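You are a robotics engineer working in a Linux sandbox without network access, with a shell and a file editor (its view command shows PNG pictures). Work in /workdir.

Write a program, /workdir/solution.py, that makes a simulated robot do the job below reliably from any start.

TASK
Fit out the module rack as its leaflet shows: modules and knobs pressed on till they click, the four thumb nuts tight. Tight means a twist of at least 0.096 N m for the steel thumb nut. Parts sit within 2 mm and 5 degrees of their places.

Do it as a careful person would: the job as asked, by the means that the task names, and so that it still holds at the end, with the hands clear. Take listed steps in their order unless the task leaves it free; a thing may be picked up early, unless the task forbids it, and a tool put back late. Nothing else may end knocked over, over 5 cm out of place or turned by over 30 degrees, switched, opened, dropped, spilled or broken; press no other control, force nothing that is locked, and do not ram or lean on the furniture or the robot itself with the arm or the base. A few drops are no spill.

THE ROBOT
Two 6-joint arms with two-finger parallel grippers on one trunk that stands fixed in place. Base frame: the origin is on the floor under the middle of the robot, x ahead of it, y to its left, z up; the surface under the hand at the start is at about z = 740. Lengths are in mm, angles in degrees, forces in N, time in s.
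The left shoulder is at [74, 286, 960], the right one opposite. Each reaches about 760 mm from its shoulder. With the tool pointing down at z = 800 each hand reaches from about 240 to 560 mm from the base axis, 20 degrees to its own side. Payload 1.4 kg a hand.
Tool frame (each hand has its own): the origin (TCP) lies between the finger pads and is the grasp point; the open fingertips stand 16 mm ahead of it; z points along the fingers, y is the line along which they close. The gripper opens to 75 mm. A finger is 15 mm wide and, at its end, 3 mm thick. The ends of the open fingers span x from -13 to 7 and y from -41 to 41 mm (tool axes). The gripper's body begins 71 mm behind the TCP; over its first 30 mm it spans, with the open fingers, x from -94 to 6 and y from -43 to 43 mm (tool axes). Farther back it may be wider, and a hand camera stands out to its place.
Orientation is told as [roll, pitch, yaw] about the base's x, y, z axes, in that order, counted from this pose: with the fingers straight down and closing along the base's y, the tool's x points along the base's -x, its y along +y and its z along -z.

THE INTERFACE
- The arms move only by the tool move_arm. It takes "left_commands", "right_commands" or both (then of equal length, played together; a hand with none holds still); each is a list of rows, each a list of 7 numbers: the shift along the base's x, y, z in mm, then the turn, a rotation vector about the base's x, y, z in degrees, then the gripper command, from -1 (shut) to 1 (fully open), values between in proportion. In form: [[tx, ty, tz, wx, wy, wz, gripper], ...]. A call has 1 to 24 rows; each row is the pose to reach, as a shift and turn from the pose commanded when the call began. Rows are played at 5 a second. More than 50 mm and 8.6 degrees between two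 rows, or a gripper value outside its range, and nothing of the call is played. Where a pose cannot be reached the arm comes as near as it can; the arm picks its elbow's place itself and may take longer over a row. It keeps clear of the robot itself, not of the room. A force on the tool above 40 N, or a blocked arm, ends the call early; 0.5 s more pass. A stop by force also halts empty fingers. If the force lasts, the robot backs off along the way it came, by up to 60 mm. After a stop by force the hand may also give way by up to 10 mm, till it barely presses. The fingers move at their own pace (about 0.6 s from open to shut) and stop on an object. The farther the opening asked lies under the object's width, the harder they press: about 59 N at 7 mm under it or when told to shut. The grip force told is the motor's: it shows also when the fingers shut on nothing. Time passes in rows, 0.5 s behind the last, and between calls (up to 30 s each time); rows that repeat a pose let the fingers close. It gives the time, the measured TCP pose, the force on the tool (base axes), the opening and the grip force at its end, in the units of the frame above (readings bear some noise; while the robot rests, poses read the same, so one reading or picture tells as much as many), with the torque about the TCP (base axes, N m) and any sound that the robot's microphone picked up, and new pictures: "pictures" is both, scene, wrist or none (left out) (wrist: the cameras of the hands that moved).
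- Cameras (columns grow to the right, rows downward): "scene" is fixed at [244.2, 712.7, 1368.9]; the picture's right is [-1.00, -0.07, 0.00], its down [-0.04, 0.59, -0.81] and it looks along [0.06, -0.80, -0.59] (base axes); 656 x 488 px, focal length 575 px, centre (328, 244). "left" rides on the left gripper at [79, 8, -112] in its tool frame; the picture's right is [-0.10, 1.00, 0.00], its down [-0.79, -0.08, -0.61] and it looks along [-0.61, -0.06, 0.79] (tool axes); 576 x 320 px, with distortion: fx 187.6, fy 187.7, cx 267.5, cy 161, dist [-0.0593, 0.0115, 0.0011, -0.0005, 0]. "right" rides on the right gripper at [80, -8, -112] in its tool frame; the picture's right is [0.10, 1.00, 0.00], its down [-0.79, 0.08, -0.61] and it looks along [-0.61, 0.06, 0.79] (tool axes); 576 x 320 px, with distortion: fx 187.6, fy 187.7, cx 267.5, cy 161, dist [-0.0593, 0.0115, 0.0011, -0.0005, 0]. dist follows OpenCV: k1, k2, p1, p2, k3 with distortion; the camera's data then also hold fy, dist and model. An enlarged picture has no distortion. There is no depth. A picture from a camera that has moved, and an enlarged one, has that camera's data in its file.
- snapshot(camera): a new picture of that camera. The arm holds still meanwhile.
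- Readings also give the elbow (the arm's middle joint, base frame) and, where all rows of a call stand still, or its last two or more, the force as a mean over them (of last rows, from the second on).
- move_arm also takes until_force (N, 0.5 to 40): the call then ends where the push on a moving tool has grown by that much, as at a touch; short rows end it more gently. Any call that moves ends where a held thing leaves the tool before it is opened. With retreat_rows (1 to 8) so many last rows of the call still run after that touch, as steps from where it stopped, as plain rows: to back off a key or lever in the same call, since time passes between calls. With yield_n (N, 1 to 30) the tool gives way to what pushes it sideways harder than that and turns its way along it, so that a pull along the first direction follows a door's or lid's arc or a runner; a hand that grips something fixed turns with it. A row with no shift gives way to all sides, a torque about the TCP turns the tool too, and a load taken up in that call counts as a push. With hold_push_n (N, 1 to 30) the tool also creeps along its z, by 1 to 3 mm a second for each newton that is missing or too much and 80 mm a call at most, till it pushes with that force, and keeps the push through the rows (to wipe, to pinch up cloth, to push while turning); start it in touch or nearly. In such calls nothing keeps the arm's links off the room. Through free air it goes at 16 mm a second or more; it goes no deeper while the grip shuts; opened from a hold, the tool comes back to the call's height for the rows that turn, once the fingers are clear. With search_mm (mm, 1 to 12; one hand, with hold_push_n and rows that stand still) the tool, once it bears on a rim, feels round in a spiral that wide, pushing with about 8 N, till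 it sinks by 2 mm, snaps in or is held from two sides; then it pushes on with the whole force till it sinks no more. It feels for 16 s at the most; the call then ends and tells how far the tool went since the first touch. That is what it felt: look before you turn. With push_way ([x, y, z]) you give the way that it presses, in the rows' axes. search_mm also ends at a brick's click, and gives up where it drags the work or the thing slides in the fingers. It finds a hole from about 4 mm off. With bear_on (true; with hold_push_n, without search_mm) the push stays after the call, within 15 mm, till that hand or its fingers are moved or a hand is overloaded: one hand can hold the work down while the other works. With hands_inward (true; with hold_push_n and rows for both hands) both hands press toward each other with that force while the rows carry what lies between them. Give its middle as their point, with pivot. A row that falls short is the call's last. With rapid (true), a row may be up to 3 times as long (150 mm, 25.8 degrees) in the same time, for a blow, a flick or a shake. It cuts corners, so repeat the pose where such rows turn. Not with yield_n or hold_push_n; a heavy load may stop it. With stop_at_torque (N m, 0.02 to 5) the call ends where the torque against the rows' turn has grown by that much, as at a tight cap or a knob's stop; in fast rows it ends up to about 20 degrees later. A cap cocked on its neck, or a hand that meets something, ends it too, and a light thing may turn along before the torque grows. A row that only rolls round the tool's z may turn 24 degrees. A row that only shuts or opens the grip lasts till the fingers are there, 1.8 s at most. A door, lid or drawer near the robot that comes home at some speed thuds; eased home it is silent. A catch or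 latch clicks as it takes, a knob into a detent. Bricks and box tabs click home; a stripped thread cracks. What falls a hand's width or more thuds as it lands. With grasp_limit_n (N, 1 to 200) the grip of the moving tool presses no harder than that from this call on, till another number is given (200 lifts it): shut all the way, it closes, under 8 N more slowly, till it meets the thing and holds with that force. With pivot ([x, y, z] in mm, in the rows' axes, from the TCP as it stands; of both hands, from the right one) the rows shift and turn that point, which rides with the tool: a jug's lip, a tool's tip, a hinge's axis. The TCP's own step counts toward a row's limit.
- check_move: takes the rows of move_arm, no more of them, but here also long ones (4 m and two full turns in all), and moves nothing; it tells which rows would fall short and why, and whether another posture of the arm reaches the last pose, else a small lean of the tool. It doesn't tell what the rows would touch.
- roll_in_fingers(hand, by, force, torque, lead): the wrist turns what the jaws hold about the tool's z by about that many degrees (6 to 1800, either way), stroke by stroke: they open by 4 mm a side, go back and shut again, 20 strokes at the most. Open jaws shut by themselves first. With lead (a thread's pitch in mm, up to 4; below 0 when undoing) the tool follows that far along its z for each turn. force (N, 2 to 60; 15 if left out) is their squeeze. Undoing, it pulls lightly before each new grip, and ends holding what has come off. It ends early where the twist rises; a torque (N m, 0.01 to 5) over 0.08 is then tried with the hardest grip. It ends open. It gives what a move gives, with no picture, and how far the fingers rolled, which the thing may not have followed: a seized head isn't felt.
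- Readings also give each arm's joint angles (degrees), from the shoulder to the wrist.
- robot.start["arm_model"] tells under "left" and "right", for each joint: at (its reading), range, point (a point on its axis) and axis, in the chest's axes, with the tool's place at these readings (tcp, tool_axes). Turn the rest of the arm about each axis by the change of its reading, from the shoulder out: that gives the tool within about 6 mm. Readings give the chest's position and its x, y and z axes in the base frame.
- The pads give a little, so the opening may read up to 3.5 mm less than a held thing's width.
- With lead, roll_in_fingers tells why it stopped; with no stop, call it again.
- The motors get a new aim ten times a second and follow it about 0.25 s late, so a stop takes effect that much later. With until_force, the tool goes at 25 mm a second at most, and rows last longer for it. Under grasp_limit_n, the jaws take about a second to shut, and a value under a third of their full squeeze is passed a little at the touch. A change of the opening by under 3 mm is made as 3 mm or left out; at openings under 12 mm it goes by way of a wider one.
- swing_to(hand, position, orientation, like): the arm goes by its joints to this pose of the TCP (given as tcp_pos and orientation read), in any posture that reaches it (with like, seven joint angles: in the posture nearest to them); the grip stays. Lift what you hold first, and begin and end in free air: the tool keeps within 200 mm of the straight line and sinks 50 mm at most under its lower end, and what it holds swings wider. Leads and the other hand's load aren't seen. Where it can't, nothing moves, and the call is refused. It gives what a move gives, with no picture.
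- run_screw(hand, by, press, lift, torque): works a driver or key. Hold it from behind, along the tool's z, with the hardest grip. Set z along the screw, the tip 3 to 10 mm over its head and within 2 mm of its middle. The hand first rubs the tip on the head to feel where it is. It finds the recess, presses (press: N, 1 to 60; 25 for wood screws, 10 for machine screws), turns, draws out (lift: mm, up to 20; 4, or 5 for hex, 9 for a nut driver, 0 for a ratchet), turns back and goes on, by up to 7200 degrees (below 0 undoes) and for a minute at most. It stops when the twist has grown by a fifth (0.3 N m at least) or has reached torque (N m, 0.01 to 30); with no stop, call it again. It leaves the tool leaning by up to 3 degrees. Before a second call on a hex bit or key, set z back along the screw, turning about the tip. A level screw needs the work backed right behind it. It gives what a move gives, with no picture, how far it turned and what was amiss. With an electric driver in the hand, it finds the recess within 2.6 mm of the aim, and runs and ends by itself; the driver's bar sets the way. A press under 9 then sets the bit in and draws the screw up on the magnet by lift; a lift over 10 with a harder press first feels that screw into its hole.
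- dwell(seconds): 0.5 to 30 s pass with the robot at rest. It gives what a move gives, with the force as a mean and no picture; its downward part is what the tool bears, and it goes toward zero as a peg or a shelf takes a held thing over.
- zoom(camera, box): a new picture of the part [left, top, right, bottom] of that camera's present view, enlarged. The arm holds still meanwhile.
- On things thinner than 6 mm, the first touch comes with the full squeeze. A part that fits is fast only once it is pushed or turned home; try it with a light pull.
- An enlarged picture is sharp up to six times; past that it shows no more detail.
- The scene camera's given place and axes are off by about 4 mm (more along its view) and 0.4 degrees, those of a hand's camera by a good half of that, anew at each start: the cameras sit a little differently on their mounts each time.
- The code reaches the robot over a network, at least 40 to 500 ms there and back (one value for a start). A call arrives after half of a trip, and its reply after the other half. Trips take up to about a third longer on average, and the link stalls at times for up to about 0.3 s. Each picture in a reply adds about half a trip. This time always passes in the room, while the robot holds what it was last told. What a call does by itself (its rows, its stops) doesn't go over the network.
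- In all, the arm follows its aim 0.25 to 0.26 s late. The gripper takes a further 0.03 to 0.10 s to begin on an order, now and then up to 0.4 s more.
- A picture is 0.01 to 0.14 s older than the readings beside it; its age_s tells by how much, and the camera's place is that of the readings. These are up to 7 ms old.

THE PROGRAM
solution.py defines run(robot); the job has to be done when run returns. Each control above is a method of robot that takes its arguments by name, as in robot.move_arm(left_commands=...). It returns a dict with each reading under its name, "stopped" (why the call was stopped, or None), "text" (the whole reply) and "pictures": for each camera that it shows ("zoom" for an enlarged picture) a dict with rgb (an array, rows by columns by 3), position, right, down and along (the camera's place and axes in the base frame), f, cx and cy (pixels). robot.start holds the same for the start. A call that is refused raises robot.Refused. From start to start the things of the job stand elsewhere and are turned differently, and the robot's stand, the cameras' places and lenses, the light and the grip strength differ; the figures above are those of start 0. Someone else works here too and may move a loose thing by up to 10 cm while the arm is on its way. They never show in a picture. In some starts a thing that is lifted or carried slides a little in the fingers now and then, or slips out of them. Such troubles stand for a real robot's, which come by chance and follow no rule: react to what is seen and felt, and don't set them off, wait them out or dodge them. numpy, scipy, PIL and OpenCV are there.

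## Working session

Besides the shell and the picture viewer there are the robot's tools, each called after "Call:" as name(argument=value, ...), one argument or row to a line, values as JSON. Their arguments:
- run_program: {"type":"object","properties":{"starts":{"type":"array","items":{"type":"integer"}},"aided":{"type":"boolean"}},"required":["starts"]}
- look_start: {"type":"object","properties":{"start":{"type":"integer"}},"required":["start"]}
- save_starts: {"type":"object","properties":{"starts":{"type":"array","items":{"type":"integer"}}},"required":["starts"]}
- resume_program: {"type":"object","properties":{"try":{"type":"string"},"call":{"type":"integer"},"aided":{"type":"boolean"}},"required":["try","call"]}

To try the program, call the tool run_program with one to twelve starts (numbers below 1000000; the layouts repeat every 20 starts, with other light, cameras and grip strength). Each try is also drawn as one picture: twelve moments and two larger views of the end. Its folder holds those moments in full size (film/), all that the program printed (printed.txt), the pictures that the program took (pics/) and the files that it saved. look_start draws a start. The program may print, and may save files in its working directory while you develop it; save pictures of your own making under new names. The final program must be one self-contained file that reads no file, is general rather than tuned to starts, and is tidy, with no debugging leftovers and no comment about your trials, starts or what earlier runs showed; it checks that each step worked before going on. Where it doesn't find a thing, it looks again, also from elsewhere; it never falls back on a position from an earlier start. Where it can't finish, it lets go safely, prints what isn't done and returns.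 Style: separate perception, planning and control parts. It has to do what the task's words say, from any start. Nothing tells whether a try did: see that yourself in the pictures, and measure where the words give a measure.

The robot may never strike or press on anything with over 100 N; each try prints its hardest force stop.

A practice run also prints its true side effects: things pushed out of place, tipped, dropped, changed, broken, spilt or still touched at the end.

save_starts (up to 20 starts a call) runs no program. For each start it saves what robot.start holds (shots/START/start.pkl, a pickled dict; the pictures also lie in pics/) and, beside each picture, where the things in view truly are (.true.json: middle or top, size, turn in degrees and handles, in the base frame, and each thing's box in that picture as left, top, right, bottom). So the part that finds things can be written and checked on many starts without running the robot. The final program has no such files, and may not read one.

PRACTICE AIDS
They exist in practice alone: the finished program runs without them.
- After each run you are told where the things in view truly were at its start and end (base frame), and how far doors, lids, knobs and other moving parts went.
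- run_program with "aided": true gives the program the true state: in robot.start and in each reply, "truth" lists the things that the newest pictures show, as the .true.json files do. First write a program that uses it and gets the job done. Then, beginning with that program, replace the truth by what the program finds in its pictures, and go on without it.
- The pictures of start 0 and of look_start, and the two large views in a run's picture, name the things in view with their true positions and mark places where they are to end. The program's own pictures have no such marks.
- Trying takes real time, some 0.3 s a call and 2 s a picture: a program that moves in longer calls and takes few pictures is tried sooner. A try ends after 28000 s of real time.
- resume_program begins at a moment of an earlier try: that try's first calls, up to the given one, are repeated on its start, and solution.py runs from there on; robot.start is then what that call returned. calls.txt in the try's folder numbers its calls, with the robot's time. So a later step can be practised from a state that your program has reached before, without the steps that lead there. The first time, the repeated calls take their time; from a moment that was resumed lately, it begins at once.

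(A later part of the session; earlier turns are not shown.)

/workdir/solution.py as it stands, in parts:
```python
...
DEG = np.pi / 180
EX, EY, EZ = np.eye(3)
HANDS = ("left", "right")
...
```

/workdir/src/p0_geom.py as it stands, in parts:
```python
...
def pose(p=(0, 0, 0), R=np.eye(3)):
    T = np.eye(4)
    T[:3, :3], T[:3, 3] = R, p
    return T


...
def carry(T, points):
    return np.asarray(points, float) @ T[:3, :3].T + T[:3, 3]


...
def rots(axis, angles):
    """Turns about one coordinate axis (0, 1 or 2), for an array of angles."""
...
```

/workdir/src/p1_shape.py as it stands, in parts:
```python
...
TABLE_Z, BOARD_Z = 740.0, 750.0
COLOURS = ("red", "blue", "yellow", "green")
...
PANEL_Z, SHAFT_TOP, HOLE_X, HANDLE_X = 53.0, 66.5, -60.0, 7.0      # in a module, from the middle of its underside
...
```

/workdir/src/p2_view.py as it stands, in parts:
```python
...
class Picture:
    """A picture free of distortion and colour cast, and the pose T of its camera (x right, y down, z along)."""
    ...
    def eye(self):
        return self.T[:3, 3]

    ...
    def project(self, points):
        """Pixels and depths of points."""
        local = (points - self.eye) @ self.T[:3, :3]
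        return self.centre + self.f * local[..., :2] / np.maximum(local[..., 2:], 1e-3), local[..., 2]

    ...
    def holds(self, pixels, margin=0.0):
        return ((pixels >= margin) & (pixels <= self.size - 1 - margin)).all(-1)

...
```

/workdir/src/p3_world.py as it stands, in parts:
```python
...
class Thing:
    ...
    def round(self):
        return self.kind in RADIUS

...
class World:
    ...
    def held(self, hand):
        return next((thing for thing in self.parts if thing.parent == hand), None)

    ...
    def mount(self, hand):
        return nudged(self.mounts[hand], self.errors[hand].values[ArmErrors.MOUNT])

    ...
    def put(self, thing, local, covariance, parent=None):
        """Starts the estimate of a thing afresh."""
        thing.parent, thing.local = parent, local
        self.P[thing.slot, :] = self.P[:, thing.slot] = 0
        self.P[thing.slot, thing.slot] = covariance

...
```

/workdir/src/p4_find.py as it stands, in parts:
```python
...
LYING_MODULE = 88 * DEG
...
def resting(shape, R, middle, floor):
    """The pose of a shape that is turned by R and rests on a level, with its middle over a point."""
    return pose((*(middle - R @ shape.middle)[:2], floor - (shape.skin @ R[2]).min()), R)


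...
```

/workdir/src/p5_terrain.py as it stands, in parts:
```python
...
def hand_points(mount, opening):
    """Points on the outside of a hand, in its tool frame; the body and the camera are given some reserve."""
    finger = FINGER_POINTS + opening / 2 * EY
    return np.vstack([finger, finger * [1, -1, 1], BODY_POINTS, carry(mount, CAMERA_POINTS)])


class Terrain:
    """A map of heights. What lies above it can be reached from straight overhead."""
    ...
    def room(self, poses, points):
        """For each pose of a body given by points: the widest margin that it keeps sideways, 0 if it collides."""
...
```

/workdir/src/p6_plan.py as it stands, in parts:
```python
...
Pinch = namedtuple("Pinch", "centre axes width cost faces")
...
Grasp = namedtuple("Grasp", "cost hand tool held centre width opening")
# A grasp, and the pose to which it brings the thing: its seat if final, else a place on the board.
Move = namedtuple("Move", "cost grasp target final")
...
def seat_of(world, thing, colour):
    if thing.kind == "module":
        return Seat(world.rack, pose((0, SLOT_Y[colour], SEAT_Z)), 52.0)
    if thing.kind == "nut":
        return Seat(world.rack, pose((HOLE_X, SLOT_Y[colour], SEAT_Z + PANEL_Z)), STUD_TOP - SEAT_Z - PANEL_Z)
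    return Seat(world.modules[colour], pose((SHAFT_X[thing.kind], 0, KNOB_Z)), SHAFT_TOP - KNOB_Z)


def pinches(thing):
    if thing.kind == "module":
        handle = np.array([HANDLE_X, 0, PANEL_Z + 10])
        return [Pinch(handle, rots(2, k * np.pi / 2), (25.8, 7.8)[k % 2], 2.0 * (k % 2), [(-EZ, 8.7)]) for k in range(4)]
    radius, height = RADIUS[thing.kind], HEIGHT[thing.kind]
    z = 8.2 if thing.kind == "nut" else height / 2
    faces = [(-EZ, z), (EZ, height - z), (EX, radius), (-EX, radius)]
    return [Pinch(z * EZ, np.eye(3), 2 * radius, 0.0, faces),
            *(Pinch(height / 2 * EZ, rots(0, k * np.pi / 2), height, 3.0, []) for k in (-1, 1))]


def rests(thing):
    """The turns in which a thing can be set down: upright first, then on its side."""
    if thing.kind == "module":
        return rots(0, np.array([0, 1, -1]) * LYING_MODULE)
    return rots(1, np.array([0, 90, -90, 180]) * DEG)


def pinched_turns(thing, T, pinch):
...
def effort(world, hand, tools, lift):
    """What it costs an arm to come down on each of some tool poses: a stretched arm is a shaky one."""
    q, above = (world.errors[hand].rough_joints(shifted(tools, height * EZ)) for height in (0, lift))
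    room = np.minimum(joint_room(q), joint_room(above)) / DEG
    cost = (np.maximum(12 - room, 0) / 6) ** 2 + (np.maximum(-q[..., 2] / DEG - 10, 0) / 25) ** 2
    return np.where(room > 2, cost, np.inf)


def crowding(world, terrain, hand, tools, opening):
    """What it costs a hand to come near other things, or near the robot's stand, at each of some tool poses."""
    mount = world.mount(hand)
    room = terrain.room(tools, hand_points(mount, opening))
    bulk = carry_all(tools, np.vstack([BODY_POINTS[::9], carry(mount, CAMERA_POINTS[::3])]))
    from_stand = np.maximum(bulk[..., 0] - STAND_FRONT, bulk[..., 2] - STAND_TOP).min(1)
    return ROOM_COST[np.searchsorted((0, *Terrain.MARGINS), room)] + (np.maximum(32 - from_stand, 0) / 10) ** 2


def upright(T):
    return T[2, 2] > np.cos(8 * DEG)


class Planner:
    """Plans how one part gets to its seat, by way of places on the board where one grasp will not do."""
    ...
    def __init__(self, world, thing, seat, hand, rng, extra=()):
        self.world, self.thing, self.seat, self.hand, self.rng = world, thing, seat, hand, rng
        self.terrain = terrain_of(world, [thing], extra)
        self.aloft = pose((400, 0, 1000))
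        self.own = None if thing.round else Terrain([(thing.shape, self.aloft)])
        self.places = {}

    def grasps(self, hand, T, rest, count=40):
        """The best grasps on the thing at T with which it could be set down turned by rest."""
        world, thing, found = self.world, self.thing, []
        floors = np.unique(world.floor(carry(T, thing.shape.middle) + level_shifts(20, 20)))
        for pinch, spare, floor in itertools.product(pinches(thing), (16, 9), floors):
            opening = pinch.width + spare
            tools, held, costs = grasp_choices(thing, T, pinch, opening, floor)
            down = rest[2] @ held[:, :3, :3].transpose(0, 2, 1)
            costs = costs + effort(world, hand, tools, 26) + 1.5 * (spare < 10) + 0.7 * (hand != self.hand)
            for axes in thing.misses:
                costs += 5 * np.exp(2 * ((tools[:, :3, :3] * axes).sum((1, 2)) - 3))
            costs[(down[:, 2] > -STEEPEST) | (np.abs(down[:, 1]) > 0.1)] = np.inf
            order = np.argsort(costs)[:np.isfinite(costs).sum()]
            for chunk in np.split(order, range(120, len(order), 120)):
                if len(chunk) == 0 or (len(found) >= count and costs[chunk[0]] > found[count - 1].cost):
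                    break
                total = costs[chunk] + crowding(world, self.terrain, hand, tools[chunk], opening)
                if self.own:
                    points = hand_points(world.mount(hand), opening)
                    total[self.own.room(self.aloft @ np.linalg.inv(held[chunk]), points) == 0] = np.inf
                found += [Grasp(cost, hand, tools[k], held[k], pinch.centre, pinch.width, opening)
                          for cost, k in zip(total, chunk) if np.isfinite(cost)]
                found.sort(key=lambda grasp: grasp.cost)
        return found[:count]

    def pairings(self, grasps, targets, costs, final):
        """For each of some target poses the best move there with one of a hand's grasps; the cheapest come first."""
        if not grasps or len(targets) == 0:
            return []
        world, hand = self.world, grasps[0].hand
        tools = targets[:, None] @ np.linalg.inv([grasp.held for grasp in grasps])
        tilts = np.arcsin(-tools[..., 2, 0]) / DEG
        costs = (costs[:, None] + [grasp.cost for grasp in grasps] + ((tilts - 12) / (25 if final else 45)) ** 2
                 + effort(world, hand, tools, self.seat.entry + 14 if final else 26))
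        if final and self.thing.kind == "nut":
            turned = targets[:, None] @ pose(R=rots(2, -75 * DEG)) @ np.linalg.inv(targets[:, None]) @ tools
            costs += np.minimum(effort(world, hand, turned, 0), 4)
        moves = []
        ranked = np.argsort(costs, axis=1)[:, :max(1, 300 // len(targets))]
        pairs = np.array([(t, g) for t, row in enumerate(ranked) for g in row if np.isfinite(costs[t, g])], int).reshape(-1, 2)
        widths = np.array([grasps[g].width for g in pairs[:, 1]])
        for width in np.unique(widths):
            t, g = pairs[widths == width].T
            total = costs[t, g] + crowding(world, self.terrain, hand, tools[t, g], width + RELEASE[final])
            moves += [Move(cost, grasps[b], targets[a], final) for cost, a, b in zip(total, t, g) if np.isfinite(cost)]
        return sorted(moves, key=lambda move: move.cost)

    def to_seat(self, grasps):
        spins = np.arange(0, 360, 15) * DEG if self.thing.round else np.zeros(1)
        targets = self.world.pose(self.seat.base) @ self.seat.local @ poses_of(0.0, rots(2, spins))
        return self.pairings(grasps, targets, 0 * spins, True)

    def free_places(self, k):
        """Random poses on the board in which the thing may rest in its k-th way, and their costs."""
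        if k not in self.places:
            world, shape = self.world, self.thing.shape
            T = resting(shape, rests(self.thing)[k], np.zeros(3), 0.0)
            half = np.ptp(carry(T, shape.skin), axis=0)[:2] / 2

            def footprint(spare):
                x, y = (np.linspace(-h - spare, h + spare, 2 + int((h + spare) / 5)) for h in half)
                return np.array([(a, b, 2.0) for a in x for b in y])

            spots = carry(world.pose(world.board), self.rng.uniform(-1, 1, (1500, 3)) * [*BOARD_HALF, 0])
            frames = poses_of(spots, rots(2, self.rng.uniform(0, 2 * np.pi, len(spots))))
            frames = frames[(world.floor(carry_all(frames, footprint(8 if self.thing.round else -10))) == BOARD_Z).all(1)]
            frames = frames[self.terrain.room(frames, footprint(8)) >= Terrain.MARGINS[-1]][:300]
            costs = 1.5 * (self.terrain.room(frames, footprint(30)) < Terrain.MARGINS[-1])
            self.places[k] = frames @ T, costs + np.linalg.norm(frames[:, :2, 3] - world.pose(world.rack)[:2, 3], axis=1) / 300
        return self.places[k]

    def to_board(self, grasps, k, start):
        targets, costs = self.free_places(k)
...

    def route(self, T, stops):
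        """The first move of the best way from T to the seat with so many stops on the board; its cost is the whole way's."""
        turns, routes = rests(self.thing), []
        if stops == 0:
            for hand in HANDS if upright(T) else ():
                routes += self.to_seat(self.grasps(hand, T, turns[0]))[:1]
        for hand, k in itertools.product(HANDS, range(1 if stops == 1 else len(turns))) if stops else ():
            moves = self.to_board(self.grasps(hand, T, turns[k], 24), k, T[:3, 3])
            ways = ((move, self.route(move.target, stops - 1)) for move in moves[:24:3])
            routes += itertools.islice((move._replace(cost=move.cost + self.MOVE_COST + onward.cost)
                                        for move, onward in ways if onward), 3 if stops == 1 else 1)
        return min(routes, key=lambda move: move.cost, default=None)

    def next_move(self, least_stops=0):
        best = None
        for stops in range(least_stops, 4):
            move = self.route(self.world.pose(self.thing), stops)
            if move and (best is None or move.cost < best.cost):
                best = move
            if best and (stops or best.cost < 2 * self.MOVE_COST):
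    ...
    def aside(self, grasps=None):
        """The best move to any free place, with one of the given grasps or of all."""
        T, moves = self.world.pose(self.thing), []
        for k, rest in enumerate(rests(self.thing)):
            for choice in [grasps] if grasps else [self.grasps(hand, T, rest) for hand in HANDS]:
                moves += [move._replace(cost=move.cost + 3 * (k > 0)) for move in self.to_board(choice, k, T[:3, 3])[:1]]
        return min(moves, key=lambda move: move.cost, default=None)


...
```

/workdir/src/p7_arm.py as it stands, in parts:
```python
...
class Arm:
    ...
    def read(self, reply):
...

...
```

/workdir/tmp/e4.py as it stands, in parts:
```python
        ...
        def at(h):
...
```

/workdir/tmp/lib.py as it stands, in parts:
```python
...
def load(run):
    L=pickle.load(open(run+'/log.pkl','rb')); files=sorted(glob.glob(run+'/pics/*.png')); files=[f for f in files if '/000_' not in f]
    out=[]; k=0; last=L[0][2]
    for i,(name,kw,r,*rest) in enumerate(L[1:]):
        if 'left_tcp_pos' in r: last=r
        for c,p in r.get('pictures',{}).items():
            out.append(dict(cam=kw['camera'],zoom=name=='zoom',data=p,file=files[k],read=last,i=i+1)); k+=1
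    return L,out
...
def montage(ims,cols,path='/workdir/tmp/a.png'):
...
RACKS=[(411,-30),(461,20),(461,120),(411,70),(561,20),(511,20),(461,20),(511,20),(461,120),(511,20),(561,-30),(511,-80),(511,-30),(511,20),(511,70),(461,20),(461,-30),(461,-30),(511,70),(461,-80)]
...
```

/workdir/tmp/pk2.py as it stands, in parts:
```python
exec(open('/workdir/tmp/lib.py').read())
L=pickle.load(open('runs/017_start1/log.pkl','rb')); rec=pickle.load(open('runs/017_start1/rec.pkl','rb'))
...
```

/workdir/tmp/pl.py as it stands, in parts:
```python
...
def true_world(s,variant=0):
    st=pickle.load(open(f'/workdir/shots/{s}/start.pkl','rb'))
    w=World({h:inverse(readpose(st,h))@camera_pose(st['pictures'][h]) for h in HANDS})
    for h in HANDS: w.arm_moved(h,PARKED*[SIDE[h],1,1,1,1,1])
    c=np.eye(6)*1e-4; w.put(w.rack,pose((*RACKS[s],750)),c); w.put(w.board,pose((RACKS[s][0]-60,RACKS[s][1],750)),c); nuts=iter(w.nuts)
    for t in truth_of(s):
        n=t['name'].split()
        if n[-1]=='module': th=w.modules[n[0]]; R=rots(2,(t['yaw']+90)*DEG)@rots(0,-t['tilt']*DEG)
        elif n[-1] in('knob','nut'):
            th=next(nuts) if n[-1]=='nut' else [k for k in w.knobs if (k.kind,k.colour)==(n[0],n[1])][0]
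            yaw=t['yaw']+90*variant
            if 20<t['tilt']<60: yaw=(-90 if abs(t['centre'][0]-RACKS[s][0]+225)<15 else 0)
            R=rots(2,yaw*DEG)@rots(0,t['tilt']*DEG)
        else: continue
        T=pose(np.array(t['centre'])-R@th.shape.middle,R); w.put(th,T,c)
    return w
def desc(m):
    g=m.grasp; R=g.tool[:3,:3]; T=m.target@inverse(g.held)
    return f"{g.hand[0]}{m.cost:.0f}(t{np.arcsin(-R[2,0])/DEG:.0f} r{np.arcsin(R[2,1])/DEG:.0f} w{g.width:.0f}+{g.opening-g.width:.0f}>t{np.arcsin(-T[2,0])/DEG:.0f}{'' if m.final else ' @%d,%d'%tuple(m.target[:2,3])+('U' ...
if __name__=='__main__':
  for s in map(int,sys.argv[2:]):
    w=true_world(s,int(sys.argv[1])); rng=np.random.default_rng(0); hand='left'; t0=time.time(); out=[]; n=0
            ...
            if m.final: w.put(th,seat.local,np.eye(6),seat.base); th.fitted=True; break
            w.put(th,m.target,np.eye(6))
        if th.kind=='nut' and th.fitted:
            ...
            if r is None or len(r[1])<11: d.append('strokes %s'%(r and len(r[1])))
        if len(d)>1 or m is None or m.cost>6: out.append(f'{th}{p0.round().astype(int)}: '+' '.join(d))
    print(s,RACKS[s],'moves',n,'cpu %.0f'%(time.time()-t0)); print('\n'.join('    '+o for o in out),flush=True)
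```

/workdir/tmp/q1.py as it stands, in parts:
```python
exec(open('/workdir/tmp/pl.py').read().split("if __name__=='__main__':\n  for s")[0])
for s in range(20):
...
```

```bash
cd /workdir && export OPENBLAS_NUM_THREADS=1 && python3 - <<'E'
import re
p='src/p6_plan.py'; s=open(p).read()
s=s.replace('''        handle = np.array([HANDLE_X, 0, PANEL_Z + 10])
        return [Pinch(handle, rots(2, k * np.pi / 2), (25.8, 7.8)[k % 2], 2.0 * (k % 2), [(-EZ, 8.7)]) for k in range(4)]
''','''        handle = np.array([HANDLE_X, 0, PANEL_Z + 10])
        return [*(Pinch(handle, rots(2, k * np.pi / 2), (25.8, 7.8)[k % 2], 2.0 * (k % 2), [(-EZ, 8.7)]) for k in range(4)),
                *(Pinch(np.array([29, y, PANEL_Z / 2]), rots(0, k * np.pi / 2), PANEL_Z, 3.0, [])
                  for k in (-1, 1) for y in (-8, 8))]
''')
s=s.replace('''def rests(thing):
    """The turns in which a thing can be set down: upright first, then on its side."""
    if thing.kind == "module":
        return rots(0, np.array([0, 1, -1]) * LYING_MODULE)
    return rots(1, np.array([0, 90, -90, 180]) * DEG)
''','''def rests(thing):
    """The ways to set a thing down: its turn as the fingers open, the turn to which it settles, and the cost."""
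    if thing.kind == "module":
        return [Rest(R, R, 0.0) for R in rots(0, np.array([0, 1, -1]) * LYING_MODULE)]
    leaning = [(0, 0), (180, 180)] + [(k * a, k * b) for k in (-1, 1) for a, b in ((20, 0), (90, 90), (104, 90))]
    return [Rest(rots(1, a * DEG), rots(1, b * DEG), 1.0 * (a != b)) for a, b in leaning]
''')
s=s.replace('''# A grasp, and the pose''','''Rest = namedtuple("Rest", "turn settled cost")
# A grasp, and the pose''')
s=s.replace('''        self.aloft = pose((400, 0, 1000))
        self.own = None if thing.round else Terrain([(thing.shape, self.aloft)])
        self.places = {}
''','''        self.rests, self.places = rests(thing), {}
        aloft = [] if thing.round else [pose((400, 0, 1000), rest.turn) for rest in self.rests]
        self.own = [(T, Terrain([(thing.shape, T)])) for T in aloft]
''')
s=s.replace('''            costs = costs + effort(world, hand, tools, 26) + 1.5 * (spare < 10) + 0.7 * (hand != self.hand)
''','''            costs = costs + effort(world, hand, tools, 26) + leaning(tools, 35) + 1.5 * (spare < 10) + 0.7 * (hand != self.hand)
''')
s=s.replace('''                if self.own:
                    points = hand_points(world.mount(hand), opening)
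                    total[self.own.room(self.aloft @ np.linalg.inv(held[chunk]), points) == 0] = np.inf
''','''                for aloft, own in self.own:
                    if max(aloft[2, :3] @ T[2, :3], aloft[2, :3] @ rest[2]) > 0.9:
                        points = hand_points(world.mount(hand), opening)
                        total[own.room(aloft @ np.linalg.inv(held[chunk]), points) == 0] = np.inf
''')
s=s.replace('''        tilts = np.arcsin(-tools[..., 2, 0]) / DEG
        costs = (costs[:, None] + [grasp.cost for grasp in grasps] + ((tilts - 12) / (25 if final else 45)) ** 2
''','''        costs = (costs[:, None] + [grasp.cost for grasp in grasps] + leaning(tools, 15 if final else 35)
''')
s=s.replace('''def crowding(''','''def leaning(tools, scale):
    """What it costs to tilt the hand away from the tilt at which its camera sees best."""
    return ((np.arcsin(-tools[..., 2, 0]) / DEG - 8) / scale) ** 2


def crowding(''')
s=s.replace("T = resting(shape, rests(self.thing)[k], np.zeros(3), 0.0)","T = resting(shape, self.rests[k].turn, np.zeros(3), 0.0)")
s=s.replace('''costs = 1.5 * (self.terrain.room(frames, footprint(30)) < Terrain.MARGINS[-1])''','''costs = self.rests[k].cost + 1.5 * (self.terrain.room(frames, footprint(30)) < Terrain.MARGINS[-1])''')
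s=s.replace('''        turns, routes = rests(self.thing), []
        if stops == 0:
            for hand in HANDS if upright(T) else ():
                routes += self.to_seat(self.grasps(hand, T, turns[0]))[:1]
        for hand, k in itertools.product(HANDS, range(1 if stops == 1 else len(turns))) if stops else ():
            moves = self.to_board(self.grasps(hand, T, turns[k], 24), k, T[:3, 3])
            ways = ((move, self.route(move.target, stops - 1)) for move in moves[:24:3])
            routes += itertools.islice((move._replace(cost=move.cost + self.MOVE_COST + onward.cost)
                                        for move, onward in ways if onward), 3 if stops == 1 else 1)
        return min(routes, key=lambda move: move.cost, default=None)
''','''        if stops == 0:
            routes = [move for hand in HANDS if upright(T) for move in self.to_seat(self.grasps(hand, T, np.eye(3)))[:1]]
            return min(routes, key=lambda move: move.cost, default=None)
        moves = []
        for hand, (k, rest) in itertools.product(HANDS, enumerate(self.rests)):
            if (stops > 1 or upright(rest.settled)) and rest.settled[2, 2] > -0.5:
                moves += [(move, rest) for move in self.to_board(self.grasps(hand, T, rest.turn, 24), k, T[:3, 3])[:24:3]]
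        moves.sort(key=lambda entry: entry[0].cost)
        ways = ((move, self.route(self.settled(move.target, rest), stops - 1)) for move, rest in moves[:16])
        routes = (move._replace(cost=move.cost + self.MOVE_COST + onward.cost) for move, onward in ways if onward)
        return min(itertools.islice(routes, 4 if stops == 1 else 3), key=lambda move: move.cost, default=None)

    def settled(self, T, rest):
        shape = self.thing.shape
        return resting(shape, T[:3, :3] @ rest.turn.T @ rest.settled, carry(T, shape.middle), BOARD_Z)
''')
s=s.replace('''        for k, rest in enumerate(rests(self.thing)):
            for choice in [grasps] if grasps else [self.grasps(hand, T, rest) for hand in HANDS]:
                moves += [move._replace(cost=move.cost + 3 * (k > 0)) for move in self.to_board(choice, k, T[:3, 3])[:1]]
''','''        for k, rest in enumerate(self.rests):
            for choice in [grasps] if grasps else [self.grasps(hand, T, rest.turn) for hand in HANDS]:
                moves += [move._replace(cost=move.cost + 4 * (1 - rest.settled[2, 2]))
                          for move in self.to_board(choice, k, T[:3, 3])[:1]]
''')
open(p,'w').write(s)
p='tmp/pl.py'; s=open(p).read()
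s=s.replace("            w.put(th,m.target,np.eye(6))","""            r=min(rests(th),key=lambda r:np.abs(r.turn[2]-m.target[2,:3]).sum()); w.put(th,resting(th.shape,m.target[:3,:3]@r.turn.T@r.settled,carry(m.target,th.shape.middle),750),np.eye(6))""")
s=s.replace("('U' if upright(m.target) else 'L')","'a%d'%round(np.arccos(np.clip(m.target[2,2],-1,1))/DEG)")
s=s.replace("m.cost>6","m.cost>8")
open(p,'w').write(s)
E
(python3 tmp/pl.py 0 0 2 3 4 6 7 8 > tmp/o1.txt 2>&1 & python3 tmp/pl.py 0 12 13 14 15 16 18 19 > tmp/o2.txt 2>&1; wait); cat tmp/o1.txt tmp/o2.txt
```

```text
0 (411, -30) moves 15 cpu 10
    red module[ 383 -290  770]: NONE
    green module[455 242 770]: l36(t22 r2 w53+16>t22 @417,210a88) l24(t7 r-2 w53+16>t7 @396,222a88) l15(t-35 r-0 w8+16>t52 @379,203a0) l4(t22 r0 w26+16>t22)
    green small knob[170 267 748]: NONE
2 (461, 120) moves 19 cpu 9
    yellow module[461 -35 770]: r17(t35 r0 w8+16>t-52 @475,-32a0) l4(t22 r0 w26+16>t22)
    green module[432 410 770]: l24(t30 r2 w53+16>t30 @443,382a88) l13(t50 r0 w8+16>t-38 @426,379a0) l2(t15 r0 w26+16>t15)
    thumb nut[577  18 749]: r27(t25 r15 w18+16>t23 @508,-43a90) r11(t52 r-0 w18+16>t-38 @447,-36a0) l2(t15 r0 w18+16>t15)
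    red small knob:unknown
    blue small knob:unknown
3 (411, 70) moves 15 cpu 9
    red module[ 473 -200  770]: NONE
    green module[304 323 770]: l36(t15 r-2 w53+16>t15 @338,318a88) r25(t43 r0 w8+16>t-45 @442,-99a0) r2(t15 r0 w26+16>t15)
4 (561, 20) moves 20 cpu 9
    red module[ 571 -225  786]: r12(t52 r0 w26+16>t52)
    green module[518 259 770]: l31(t2 r-0 w8+16>t2 @524,298a88) l20(t43 r0 w8+16>t-45 @526,279a0) l9(t45 r0 w26+16>t45)
    thumb nut[ 647 -104  756]: r9(t45 r0 w18+16>t45) strokes 9
    green large knob[ 326 -129  753]: r13(t8 r-17 w21+16>t-22 @359,-121a0) l5(t30 r0 w21+16>t30)
    blue small knob[ 320 -240  748]: r18(t-22 r-0 w16+16>t48 @376,-137a20) l7(t38 r-0 w16+16>t38)
    green small knob[339 139 758]: r9(t30 r0 w16+16>t30)
6 (461, 20) moves 21 cpu 9
    red module[ 399 -254  770]: r33(t2 r-0 w8+16>t2 @371,-209a88) r22(t35 r0 w8+16>t-52 @408,-249a0) r7(t38 r0 w8+16>t38)
    blue module[469 216 770]: l16(t50 r0 w8+16>t-38 @495,260a0) l2(t15 r0 w26+16>t15)
    green module[357 290 770]: l25(t2 r-0 w8+16>t2 @399,272a88) l14(t-35 r-0 w8+16>t52 @403,253a0) l3(t22 r0 w26+16>t22)
7 (511, 20) moves 22 cpu 11
    red module[ 492 -220  770]: r28(t35 r0 w8+9>t-52 @420,-239a0) r11(t45 r0 w8+16>t45)
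    blue module[554 176 770]: l35(t2 r-0 w8+9>t2 @357,210a88) l19(t-35 r-0 w8+16>t52 @563,265a0) l5(t22 r0 w26+16>t22)
    green module[438 280 770]: l30(t-0 r2 w53+16>t-0 @459,225a88) l18(t50 r0 w8+16>t-38 @365,215a0) l6(t38 r0 w26+16>t38)
    blue large knob[638  50 751]: NONE
    green large knob[275 -46 753]: l11(t-7 r0 w21+16>t-25 @356,-1a20) r2(t15 r-0 w21+16>t15)
    blue small knob[276 -84 748]: l21(t-0 r-12 w16+16>t-0 @325,-47a0) l3(t22 r0 w16+16>t22)
    green small knob[427 333 758]: l8(t30 r0 w16+16>t30)
8 (461, 120) moves 19 cpu 9
    yellow module[390 -53 770]: r24(t-0 r2 w53+16>t-0 @391,-144a88) r14(t-35 r-0 w8+16>t52 @384,-79a0) l3(t15 r0 w26+16>t15)
    green module[400 373 770]: l22(t7 r2 w53+16>t7 @545,346a88) l13(t50 r0 w8+16>t-38 @471,370a0) l2(t15 r0 w26+16>t15)
    green small knob[429 448 748]: NONE
12 (511, -30) moves 16 cpu 8
    red module[ 601 -302  770]: r20(t35 r0 w8+16>t-52 @346,-80a0) l3(t22 r0 w26+16>t22)
    yellow module[ 538 -166  770]: NONE
    green module[525 250 770]: l28(t15 r-2 w53+16>t15 @541,207a88) r17(t50 r0 w8+16>t-38 @329,-154a0) r1(t15 r0 w26+16>t15)
    thumb nut[614  47 756]: NONE
    yellow large knob:unknown
    blue small knob[ 452 -296  758]: r13(t7 r0 w16+16>t7 @407,-200a0) l7(t38 r0 w16+16>t38)
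13 (511, 20) moves 21 cpu 11
    red module[ 521 -225  786]: r8(t45 r0 w26+16>t45)
    yellow module[ 543 -127  770]: r17(t43 r0 w8+16>t-45 @536,-205a0) r4(t30 r0 w26+16>t30)
    green module[619 301 770]: l23(t32 r0 w8+16>t-52 @396,287a0) l6(t38 r0 w26+16>t38)
    thumb nut[627 -15 749]: NONE
    blue small knob[265 -48 748]: r21(t-7 r0 w16+16>t-8 @339,-54a90) r13(t30 r-0 w16+16>t-40 @367,-59a20) l4(t22 r-0 w16+16>t22)
    green small knob[397 361 748]: l21(t-7 r0 w16+16>t-8 @406,225a90) l13(t30 r-0 w16+16>t-40 @360,148a20) r4(t30 r0 w16+16>t30)
14 (511, 70) moves 18 cpu 8
    red module[ 521 -175  786]: r13(t52 r0 w26+16>t52)
    blue module[549 234 770]: l28(t7 r-2 w53+16>t7 @472,284a88) l15(t35 r0 w8+16>t-52 @429,263a0) l2(t15 r0 w26+16>t15)
    green module[503 364 770]: l27(t30 r2 w53+16>t30 @502,300a88) l15(t50 r0 w8+16>t-38 @530,298a0) l4(t30 r0 w26+16>t30)
    thumb nut:unknown
    thumb nut[643 -72 746]: NONE
15 (461, 20) moves 11 cpu 9
    red module[ 522 -229  770]: r42(t15 r2 w53+16>t15 @476,-301a88) NONE
    blue module[435 164 770]: l24(t50 r0 w8+9>t-38 @339,-98a0) l1(t15 r0 w26+16>t15)
    green module[478 304 770]: NONE
    thumb nut[592  -7 746]: NONE
16 (461, -30) moves 21 cpu 9
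    red module[ 471 -317  770]: r20(t35 r0 w8+16>t-52 @347,-335a0) r4(t22 r0 w8+16>t22)
    blue module[506 141 770]: l38(t52 r2 w53+9>t52 @284,-261a88) r20(t-35 r-0 w8+16>t52 @376,-325a0) r3(t15 r0 w8+16>t15)
    green module[456 219 770]: l29(t15 r-2 w53+16>t15 @498,190a88) l18(t50 r0 w8+16>t-38 @480,198a0) l6(t38 r0 w26+16>t38)
    thumb nut[564 -33 756]: r9(t15 r12 w18+16>t15)
18 (511, 70) moves 17 cpu 9
    red module[ 613 -158  769]: r27(t52 r0 w8+16>t-38 @485,-218a0) r12(t52 r0 w26+16>t52)
    blue module[498 217 770]: l17(t43 r0 w8+16>t-45 @366,346a0) l2(t15 r0 w26+16>t15)
    yellow module[503 -91 770]: NONE
    green module[537 338 770]: l23(t22 r2 w53+16>t22 @510,294a88) l14(t50 r0 w8+16>t-38 @481,318a0) l3(t30 r0 w26+16>t30)
    thumb nut[614 132 756]: l11(t22 r-12 w18+16>t22)
    green small knob[307 280 758]: r8(t38 r0 w16+16>t38)
19 (461, -80) moves 14 cpu 8
    red module[ 535 -364  770]: NONE
    green module[471 165 786]: l11(t45 r0 w26+16>t45)
    thumb nut[557 -14 756]: r13(t15 r12 w18+16>t15)
    green small knob[519 209 758]: l12(t15 r0 w16+16>t15 @453,165a0) r6(t30 r0 w16+16>t30)
```

```bash
cd /workdir && export OPENBLAS_NUM_THREADS=1 && cat > tmp/q2.py <<'E'
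exec(open('/workdir/tmp/pl.py').read().split("if __name__=='__main__':\n  for s")[0])
def show(s,c):
    w=true_world(s); rng=np.random.default_rng(0)
    for k in COLOURS[:COLOURS.index(c)]:
        se=seat_of(w,w.modules[k],k); w.put(w.modules[k],se.local,np.eye(6),se.base)
    th=w.modules[c]; P=Planner(w,th,seat_of(w,th,c),'left',rng); T=w.pose(th)
    print(s,c,T[:3,2])
    for h in HANDS:
        for k,r in enumerate(P.rests):
            g=P.grasps(h,T,r.turn,24); m=P.to_board(g,k,T[:3,3])
            print(' ',h,k,len(g),'places',len(P.free_places(k)[0]),'moves',len(m),[desc(x) for x in m[:2]], [P.route(P.settled(x.target,r),1) is not None for x in m[:24:3]])
for s,c in [(0,'red'),(3,'red'),(12,'yellow'),(15,'red'),(18,'yellow'),(19,'red')]: show(s,c)
E
python3 tmp/q2.py
```

```text
0 red [0.33 0.94 0.03]
  left 0 0 places 21 moves 0 [] []
  left 1 0 places 6 moves 0 [] []
  left 2 0 places 9 moves 0 [] []
  right 0 0 places 21 moves 0 [] []
  right 1 0 places 6 moves 0 [] []
  right 2 24 places 9 moves 98 ['r6(t2 r-0 w8+16>t2 @387,-341a88)', 'r6(t2 r-0 w8+16>t2 @407,-336a88)'] [False, False, False, False, False, False, False, False]
3 red [0.02 1.   0.03]
  left 0 0 places 15 moves 0 [] []
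  left 1 0 places 5 moves 0 [] []
  left 2 0 places 5 moves 0 [] []
  right 0 0 places 15 moves 0 [] []
  right 1 0 places 5 moves 0 [] []
  right 2 24 places 5 moves 98 ['r5(t2 r-0 w8+16>t2 @426,-251a88)', 'r5(t2 r-0 w8+16>t2 @412,-243a88)'] [False, False, False, False, False, False, False, False]
12 yellow [-0.12  0.99  0.03]
  left 0 0 places 86 moves 0 [] []
  left 1 0 places 27 moves 0 [] []
  left 2 0 places 17 moves 0 [] []
  right 0 0 places 86 moves 0 [] []
  right 1 0 places 27 moves 0 [] []
  right 2 0 places 17 moves 0 [] []
15 red [-0.1   0.99  0.03]
  left 0 0 places 32 moves 0 [] []
  left 1 0 places 4 moves 0 [] []
  left 2 0 places 6 moves 0 [] []
  right 0 0 places 32 moves 0 [] []
  right 1 0 places 4 moves 0 [] []
  right 2 18 places 6 moves 36 ['r7(t15 r2 w53+16>t15 @476,-301a88)', 'r7(t15 r2 w53+16>t15 @462,-293a88)'] [False, False, False, False, False, False, False, False]
18 yellow [-0.37  0.93  0.03]
  left 0 0 places 106 moves 0 [] []
  left 1 0 places 60 moves 0 [] []
  left 2 0 places 54 moves 0 [] []
  right 0 0 places 106 moves 0 [] []
  right 1 0 places 60 moves 0 [] []
  right 2 16 places 54 moves 170 ['r5(t22 r2 w53+16>t22 @520,-161a88)', 'r5(t22 r2 w53+16>t22 @534,-183a88)'] [True, False, False, True, False, True, False, True]
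19 red [-0.05  1.    0.03]
  left 0 0 places 25 moves 0 [] []
  left 1 0 places 3 moves 0 [] []
  left 2 0 places 5 moves 0 [] []
  right 0 2 places 25 moves 0 [] []
  right 1 0 places 3 moves 0 [] []
  right 2 22 places 5 moves 72 ['r6(t2 r-0 w8+16>t2 @476,-401a88)', 'r6(t2 r-0 w8+16>t2 @462,-393a88)'] [False, False, False, False, False, False, False, False]
```

```bash
cd /workdir && python3 - <<'E'
import cv2,numpy as np
ims=[cv2.imread(f'shots/{s}/pics/000_scene.png')[250:488,0:520] for s in (0,2,3,4,8,9,12,13,14,16,18,19)]
for im,s in zip(ims,(0,2,3,4,8,9,12,13,14,16,18,19)): cv2.putText(im,str(s),(5,20),0,.7,(0,255,255),2)
ims=[np.clip(i*1.4,0,255).astype(np.uint8) for i in ims]
cv2.imwrite('tmp/a.png',np.vstack([np.hstack(ims[i:i+3]) for i in range(0,12,3)]))
E
python3 -c "
import json
for s in (8,):
    for c in ('scene','left'):
        print([(t['name'],t['centre']) for t in json.load(open(f'/workdir/shots/{s}/pics/000_{c}.true.json'))['things']])
"
```

```text
[('red module', [471.0, -125.0, 786.0]), ('large red knob', [272.0, 99.0, 758.0]), ('small red knob', [261.0, 217.0, 758.0]), ('steel thumb nut', [341.0, 310.0, 756.0]), ('blue module', [471.0, 290.0, 786.0]), ('large blue knob', [279.0, 53.0, 758.0]), ('small blue knob', [245.0, -27.0, 758.0]), ('steel thumb nut', [407.0, 247.0, 756.0]), ('yellow module', [390.0, -53.0, 770.0]), ('large yellow knob', [325.0, 204.0, 758.0]), ('small yellow knob', [273.0, 138.0, 758.0]), ('steel thumb nut', [311.0, 108.0, 756.0]), ('green module', [400.0, 373.0, 770.0]), ('large green knob', [459.0, -173.0, 758.0]), ('small green knob', [429.0, 448.0, 748.0]), ('steel thumb nut', [524.0, -45.0, 756.0])]
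[('red module', [471.0, -125.0, 786.0]), ('large red knob', [272.0, 99.0, 758.0]), ('small red knob', [261.0, 217.0, 758.0]), ('steel thumb nut', [341.0, 310.0, 756.0]), ('blue module', [471.0, 290.0, 786.0]), ('large blue knob', [279.0, 53.0, 758.0]), ('small blue knob', [245.0, -27.0, 758.0]), ('steel thumb nut', [407.0, 247.0, 756.0]), ('yellow module', [390.0, -53.0, 770.0]), ('large yellow knob', [325.0, 204.0, 758.0]), ('small yellow knob', [273.0, 138.0, 758.0]), ('steel thumb nut', [311.0, 108.0, 756.0]), ('green module', [400.0, 373.0, 770.0]), ('large green knob', [459.0, -173.0, 758.0]), ('small green knob', [429.0, 448.0, 748.0]), ('steel thumb nut', [524.0, -45.0, 756.0])]
```

View /workdir/tmp/a.png

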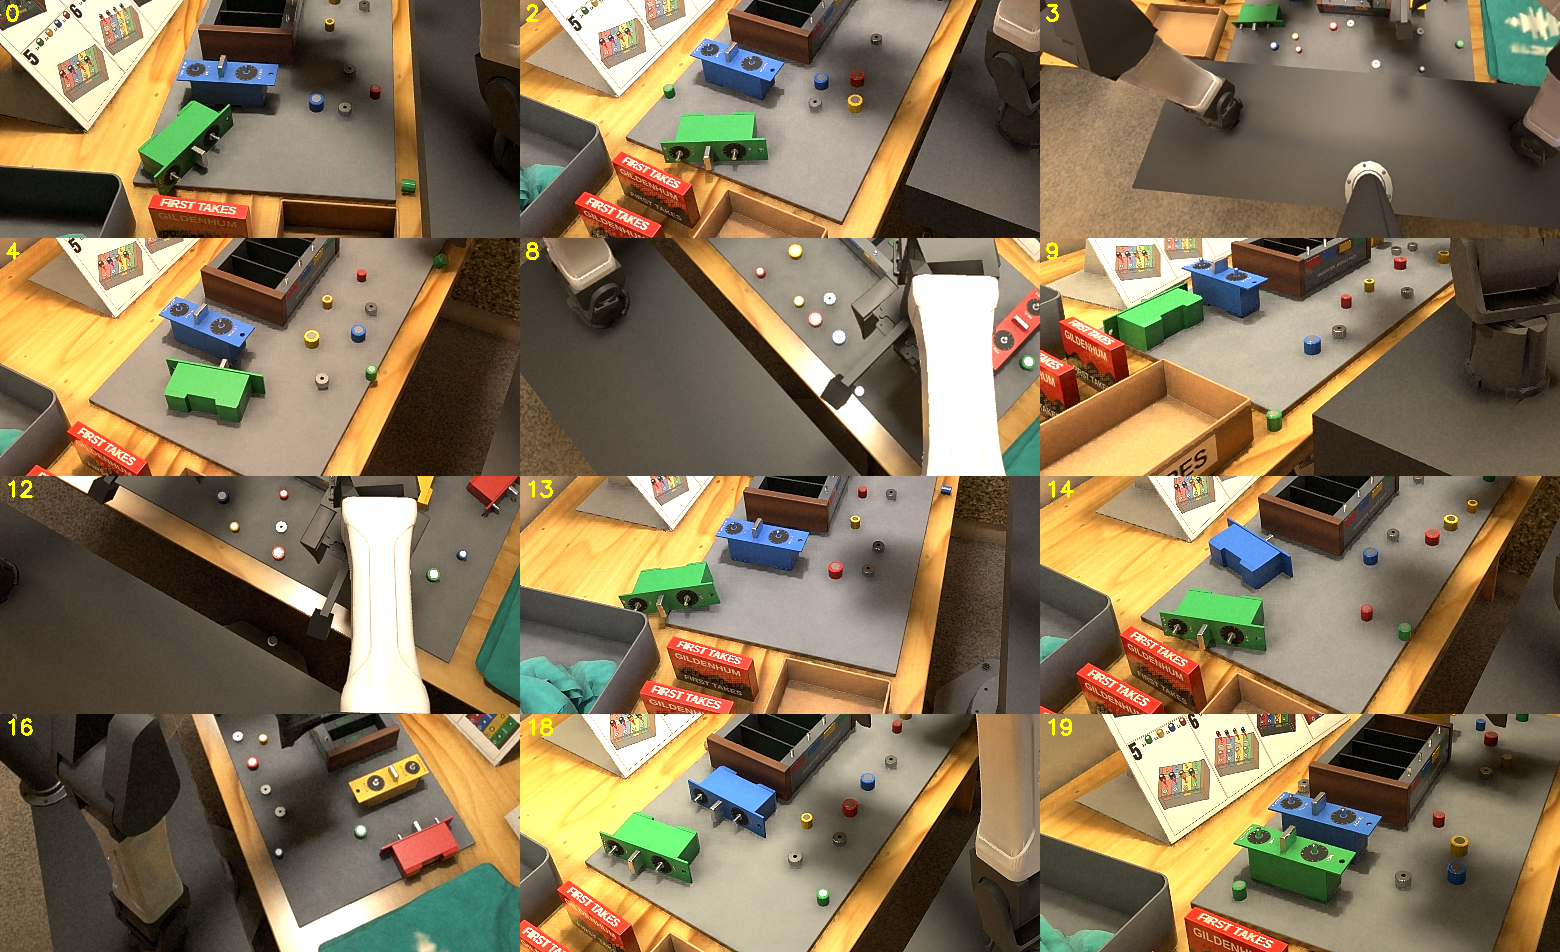

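```bash
cd /workdir && export OPENBLAS_NUM_THREADS=1 && cat > tmp/q3.py <<'E'
exec(open('/workdir/tmp/lib.py').read())
BOX=[((-240,-75),(345,520),50),((-75,60),(355,470),62),((70,330),(340,560),72),((-200,120),(-600,-350),35)]
ims=[]
for s in map(int,sys.argv[1:]):
    st=pickle.load(open(f'/workdir/shots/{s}/start.pkl','rb')); p=Picture(st['pictures']['scene'],np.ones(3))
    im=cv2.resize(np.clip(p.image[:,:,::-1]*1.4,0,255).astype(np.uint8),None,fx=1.2,fy=1.2,interpolation=cv2.INTER_CUBIC)
    for x,y,h in BOX:
        c=np.array([[a+RACKS[s][0],b+RACKS[s][1],740+z] for z in(0,h) for a,b in((x[0],y[0]),(x[1],y[0]),(x[1],y[1]),(x[0],y[1]))])
        px=((p.project(c)[0]+.5)*1.2).astype(int)
        for i in range(4):
            for a,b,col in((i,(i+1)%4,(255,0,0)),(i+4,(i+1)%4+4,(0,255,0)),(i,i+4,(0,255,255))): cv2.line(im,tuple(px[a]),tuple(px[b]),col,1,cv2.LINE_AA)
    cv2.putText(im,str(s),(5,20),0,.7,(0,255,255),2); ims.append(im)
montage(ims,2)
E
python3 tmp/q3.py 13 9 2 18
```

```text
(no output)
```

View /workdir/tmp/a.png

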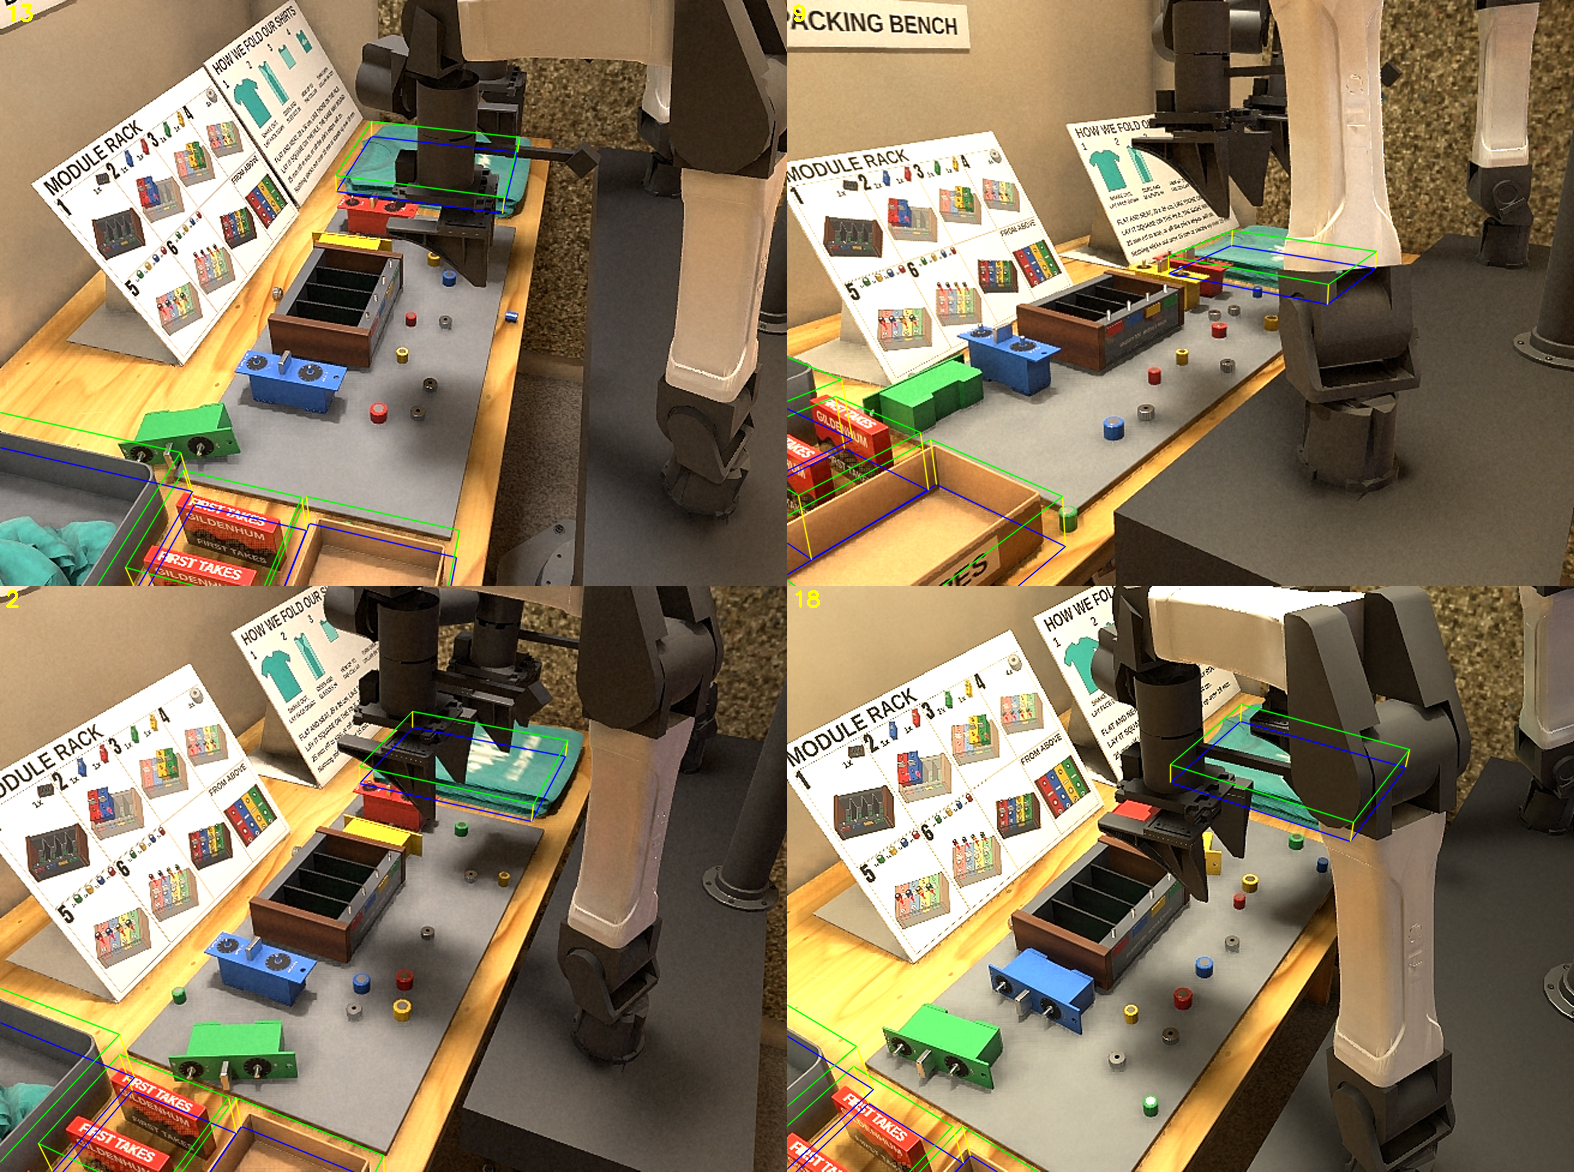

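```bash
cd /workdir && export OPENBLAS_NUM_THREADS=1 && cat > tmp/q4.py <<'E'
exec(open('/workdir/tmp/lib.py').read())
ims=[]
# ortho views at given heights, in the rack frame, overlaid between layouts
for z in (740,790,803):
  row=[]
  for s in (13,9,2,14,19):
    st=pickle.load(open(f'/workdir/shots/{s}/start.pkl','rb')); p=Picture(st['pictures']['scene'],np.ones(3))
    Y,X=np.meshgrid(np.arange(450,290,-.55),np.arange(200,-260,-1.4))
    px=p.project(np.stack([X+RACKS[s][0],Y+RACKS[s][1],0*X+z],-1))[0]
    im=np.clip(p.at(px)[:,:,::-1]*1.4,0,255).astype(np.uint8).copy(); im[~p.holds(px)]=0
    for y in (320,340,360,380,400): cv2.line(im,(int((450-y)/.55),0),(int((450-y)/.55),400),(255,255,0),1); cv2.putText(im,str(y),(int((450-y)/.55)-14,10),0,.35,(255,255,255))
    for x in (100,0,-100,-200): cv2.putText(im,str(x),(0,int((200-x)/1.4)),0,.35,(255,255,255))
    cv2.putText(im,f'{s} z{z}',(5,30),0,.5,(0,255,255),1); ims.append(im)
montage(ims,5)
E
python3 tmp/q4.py
```

```text
(no output)
```

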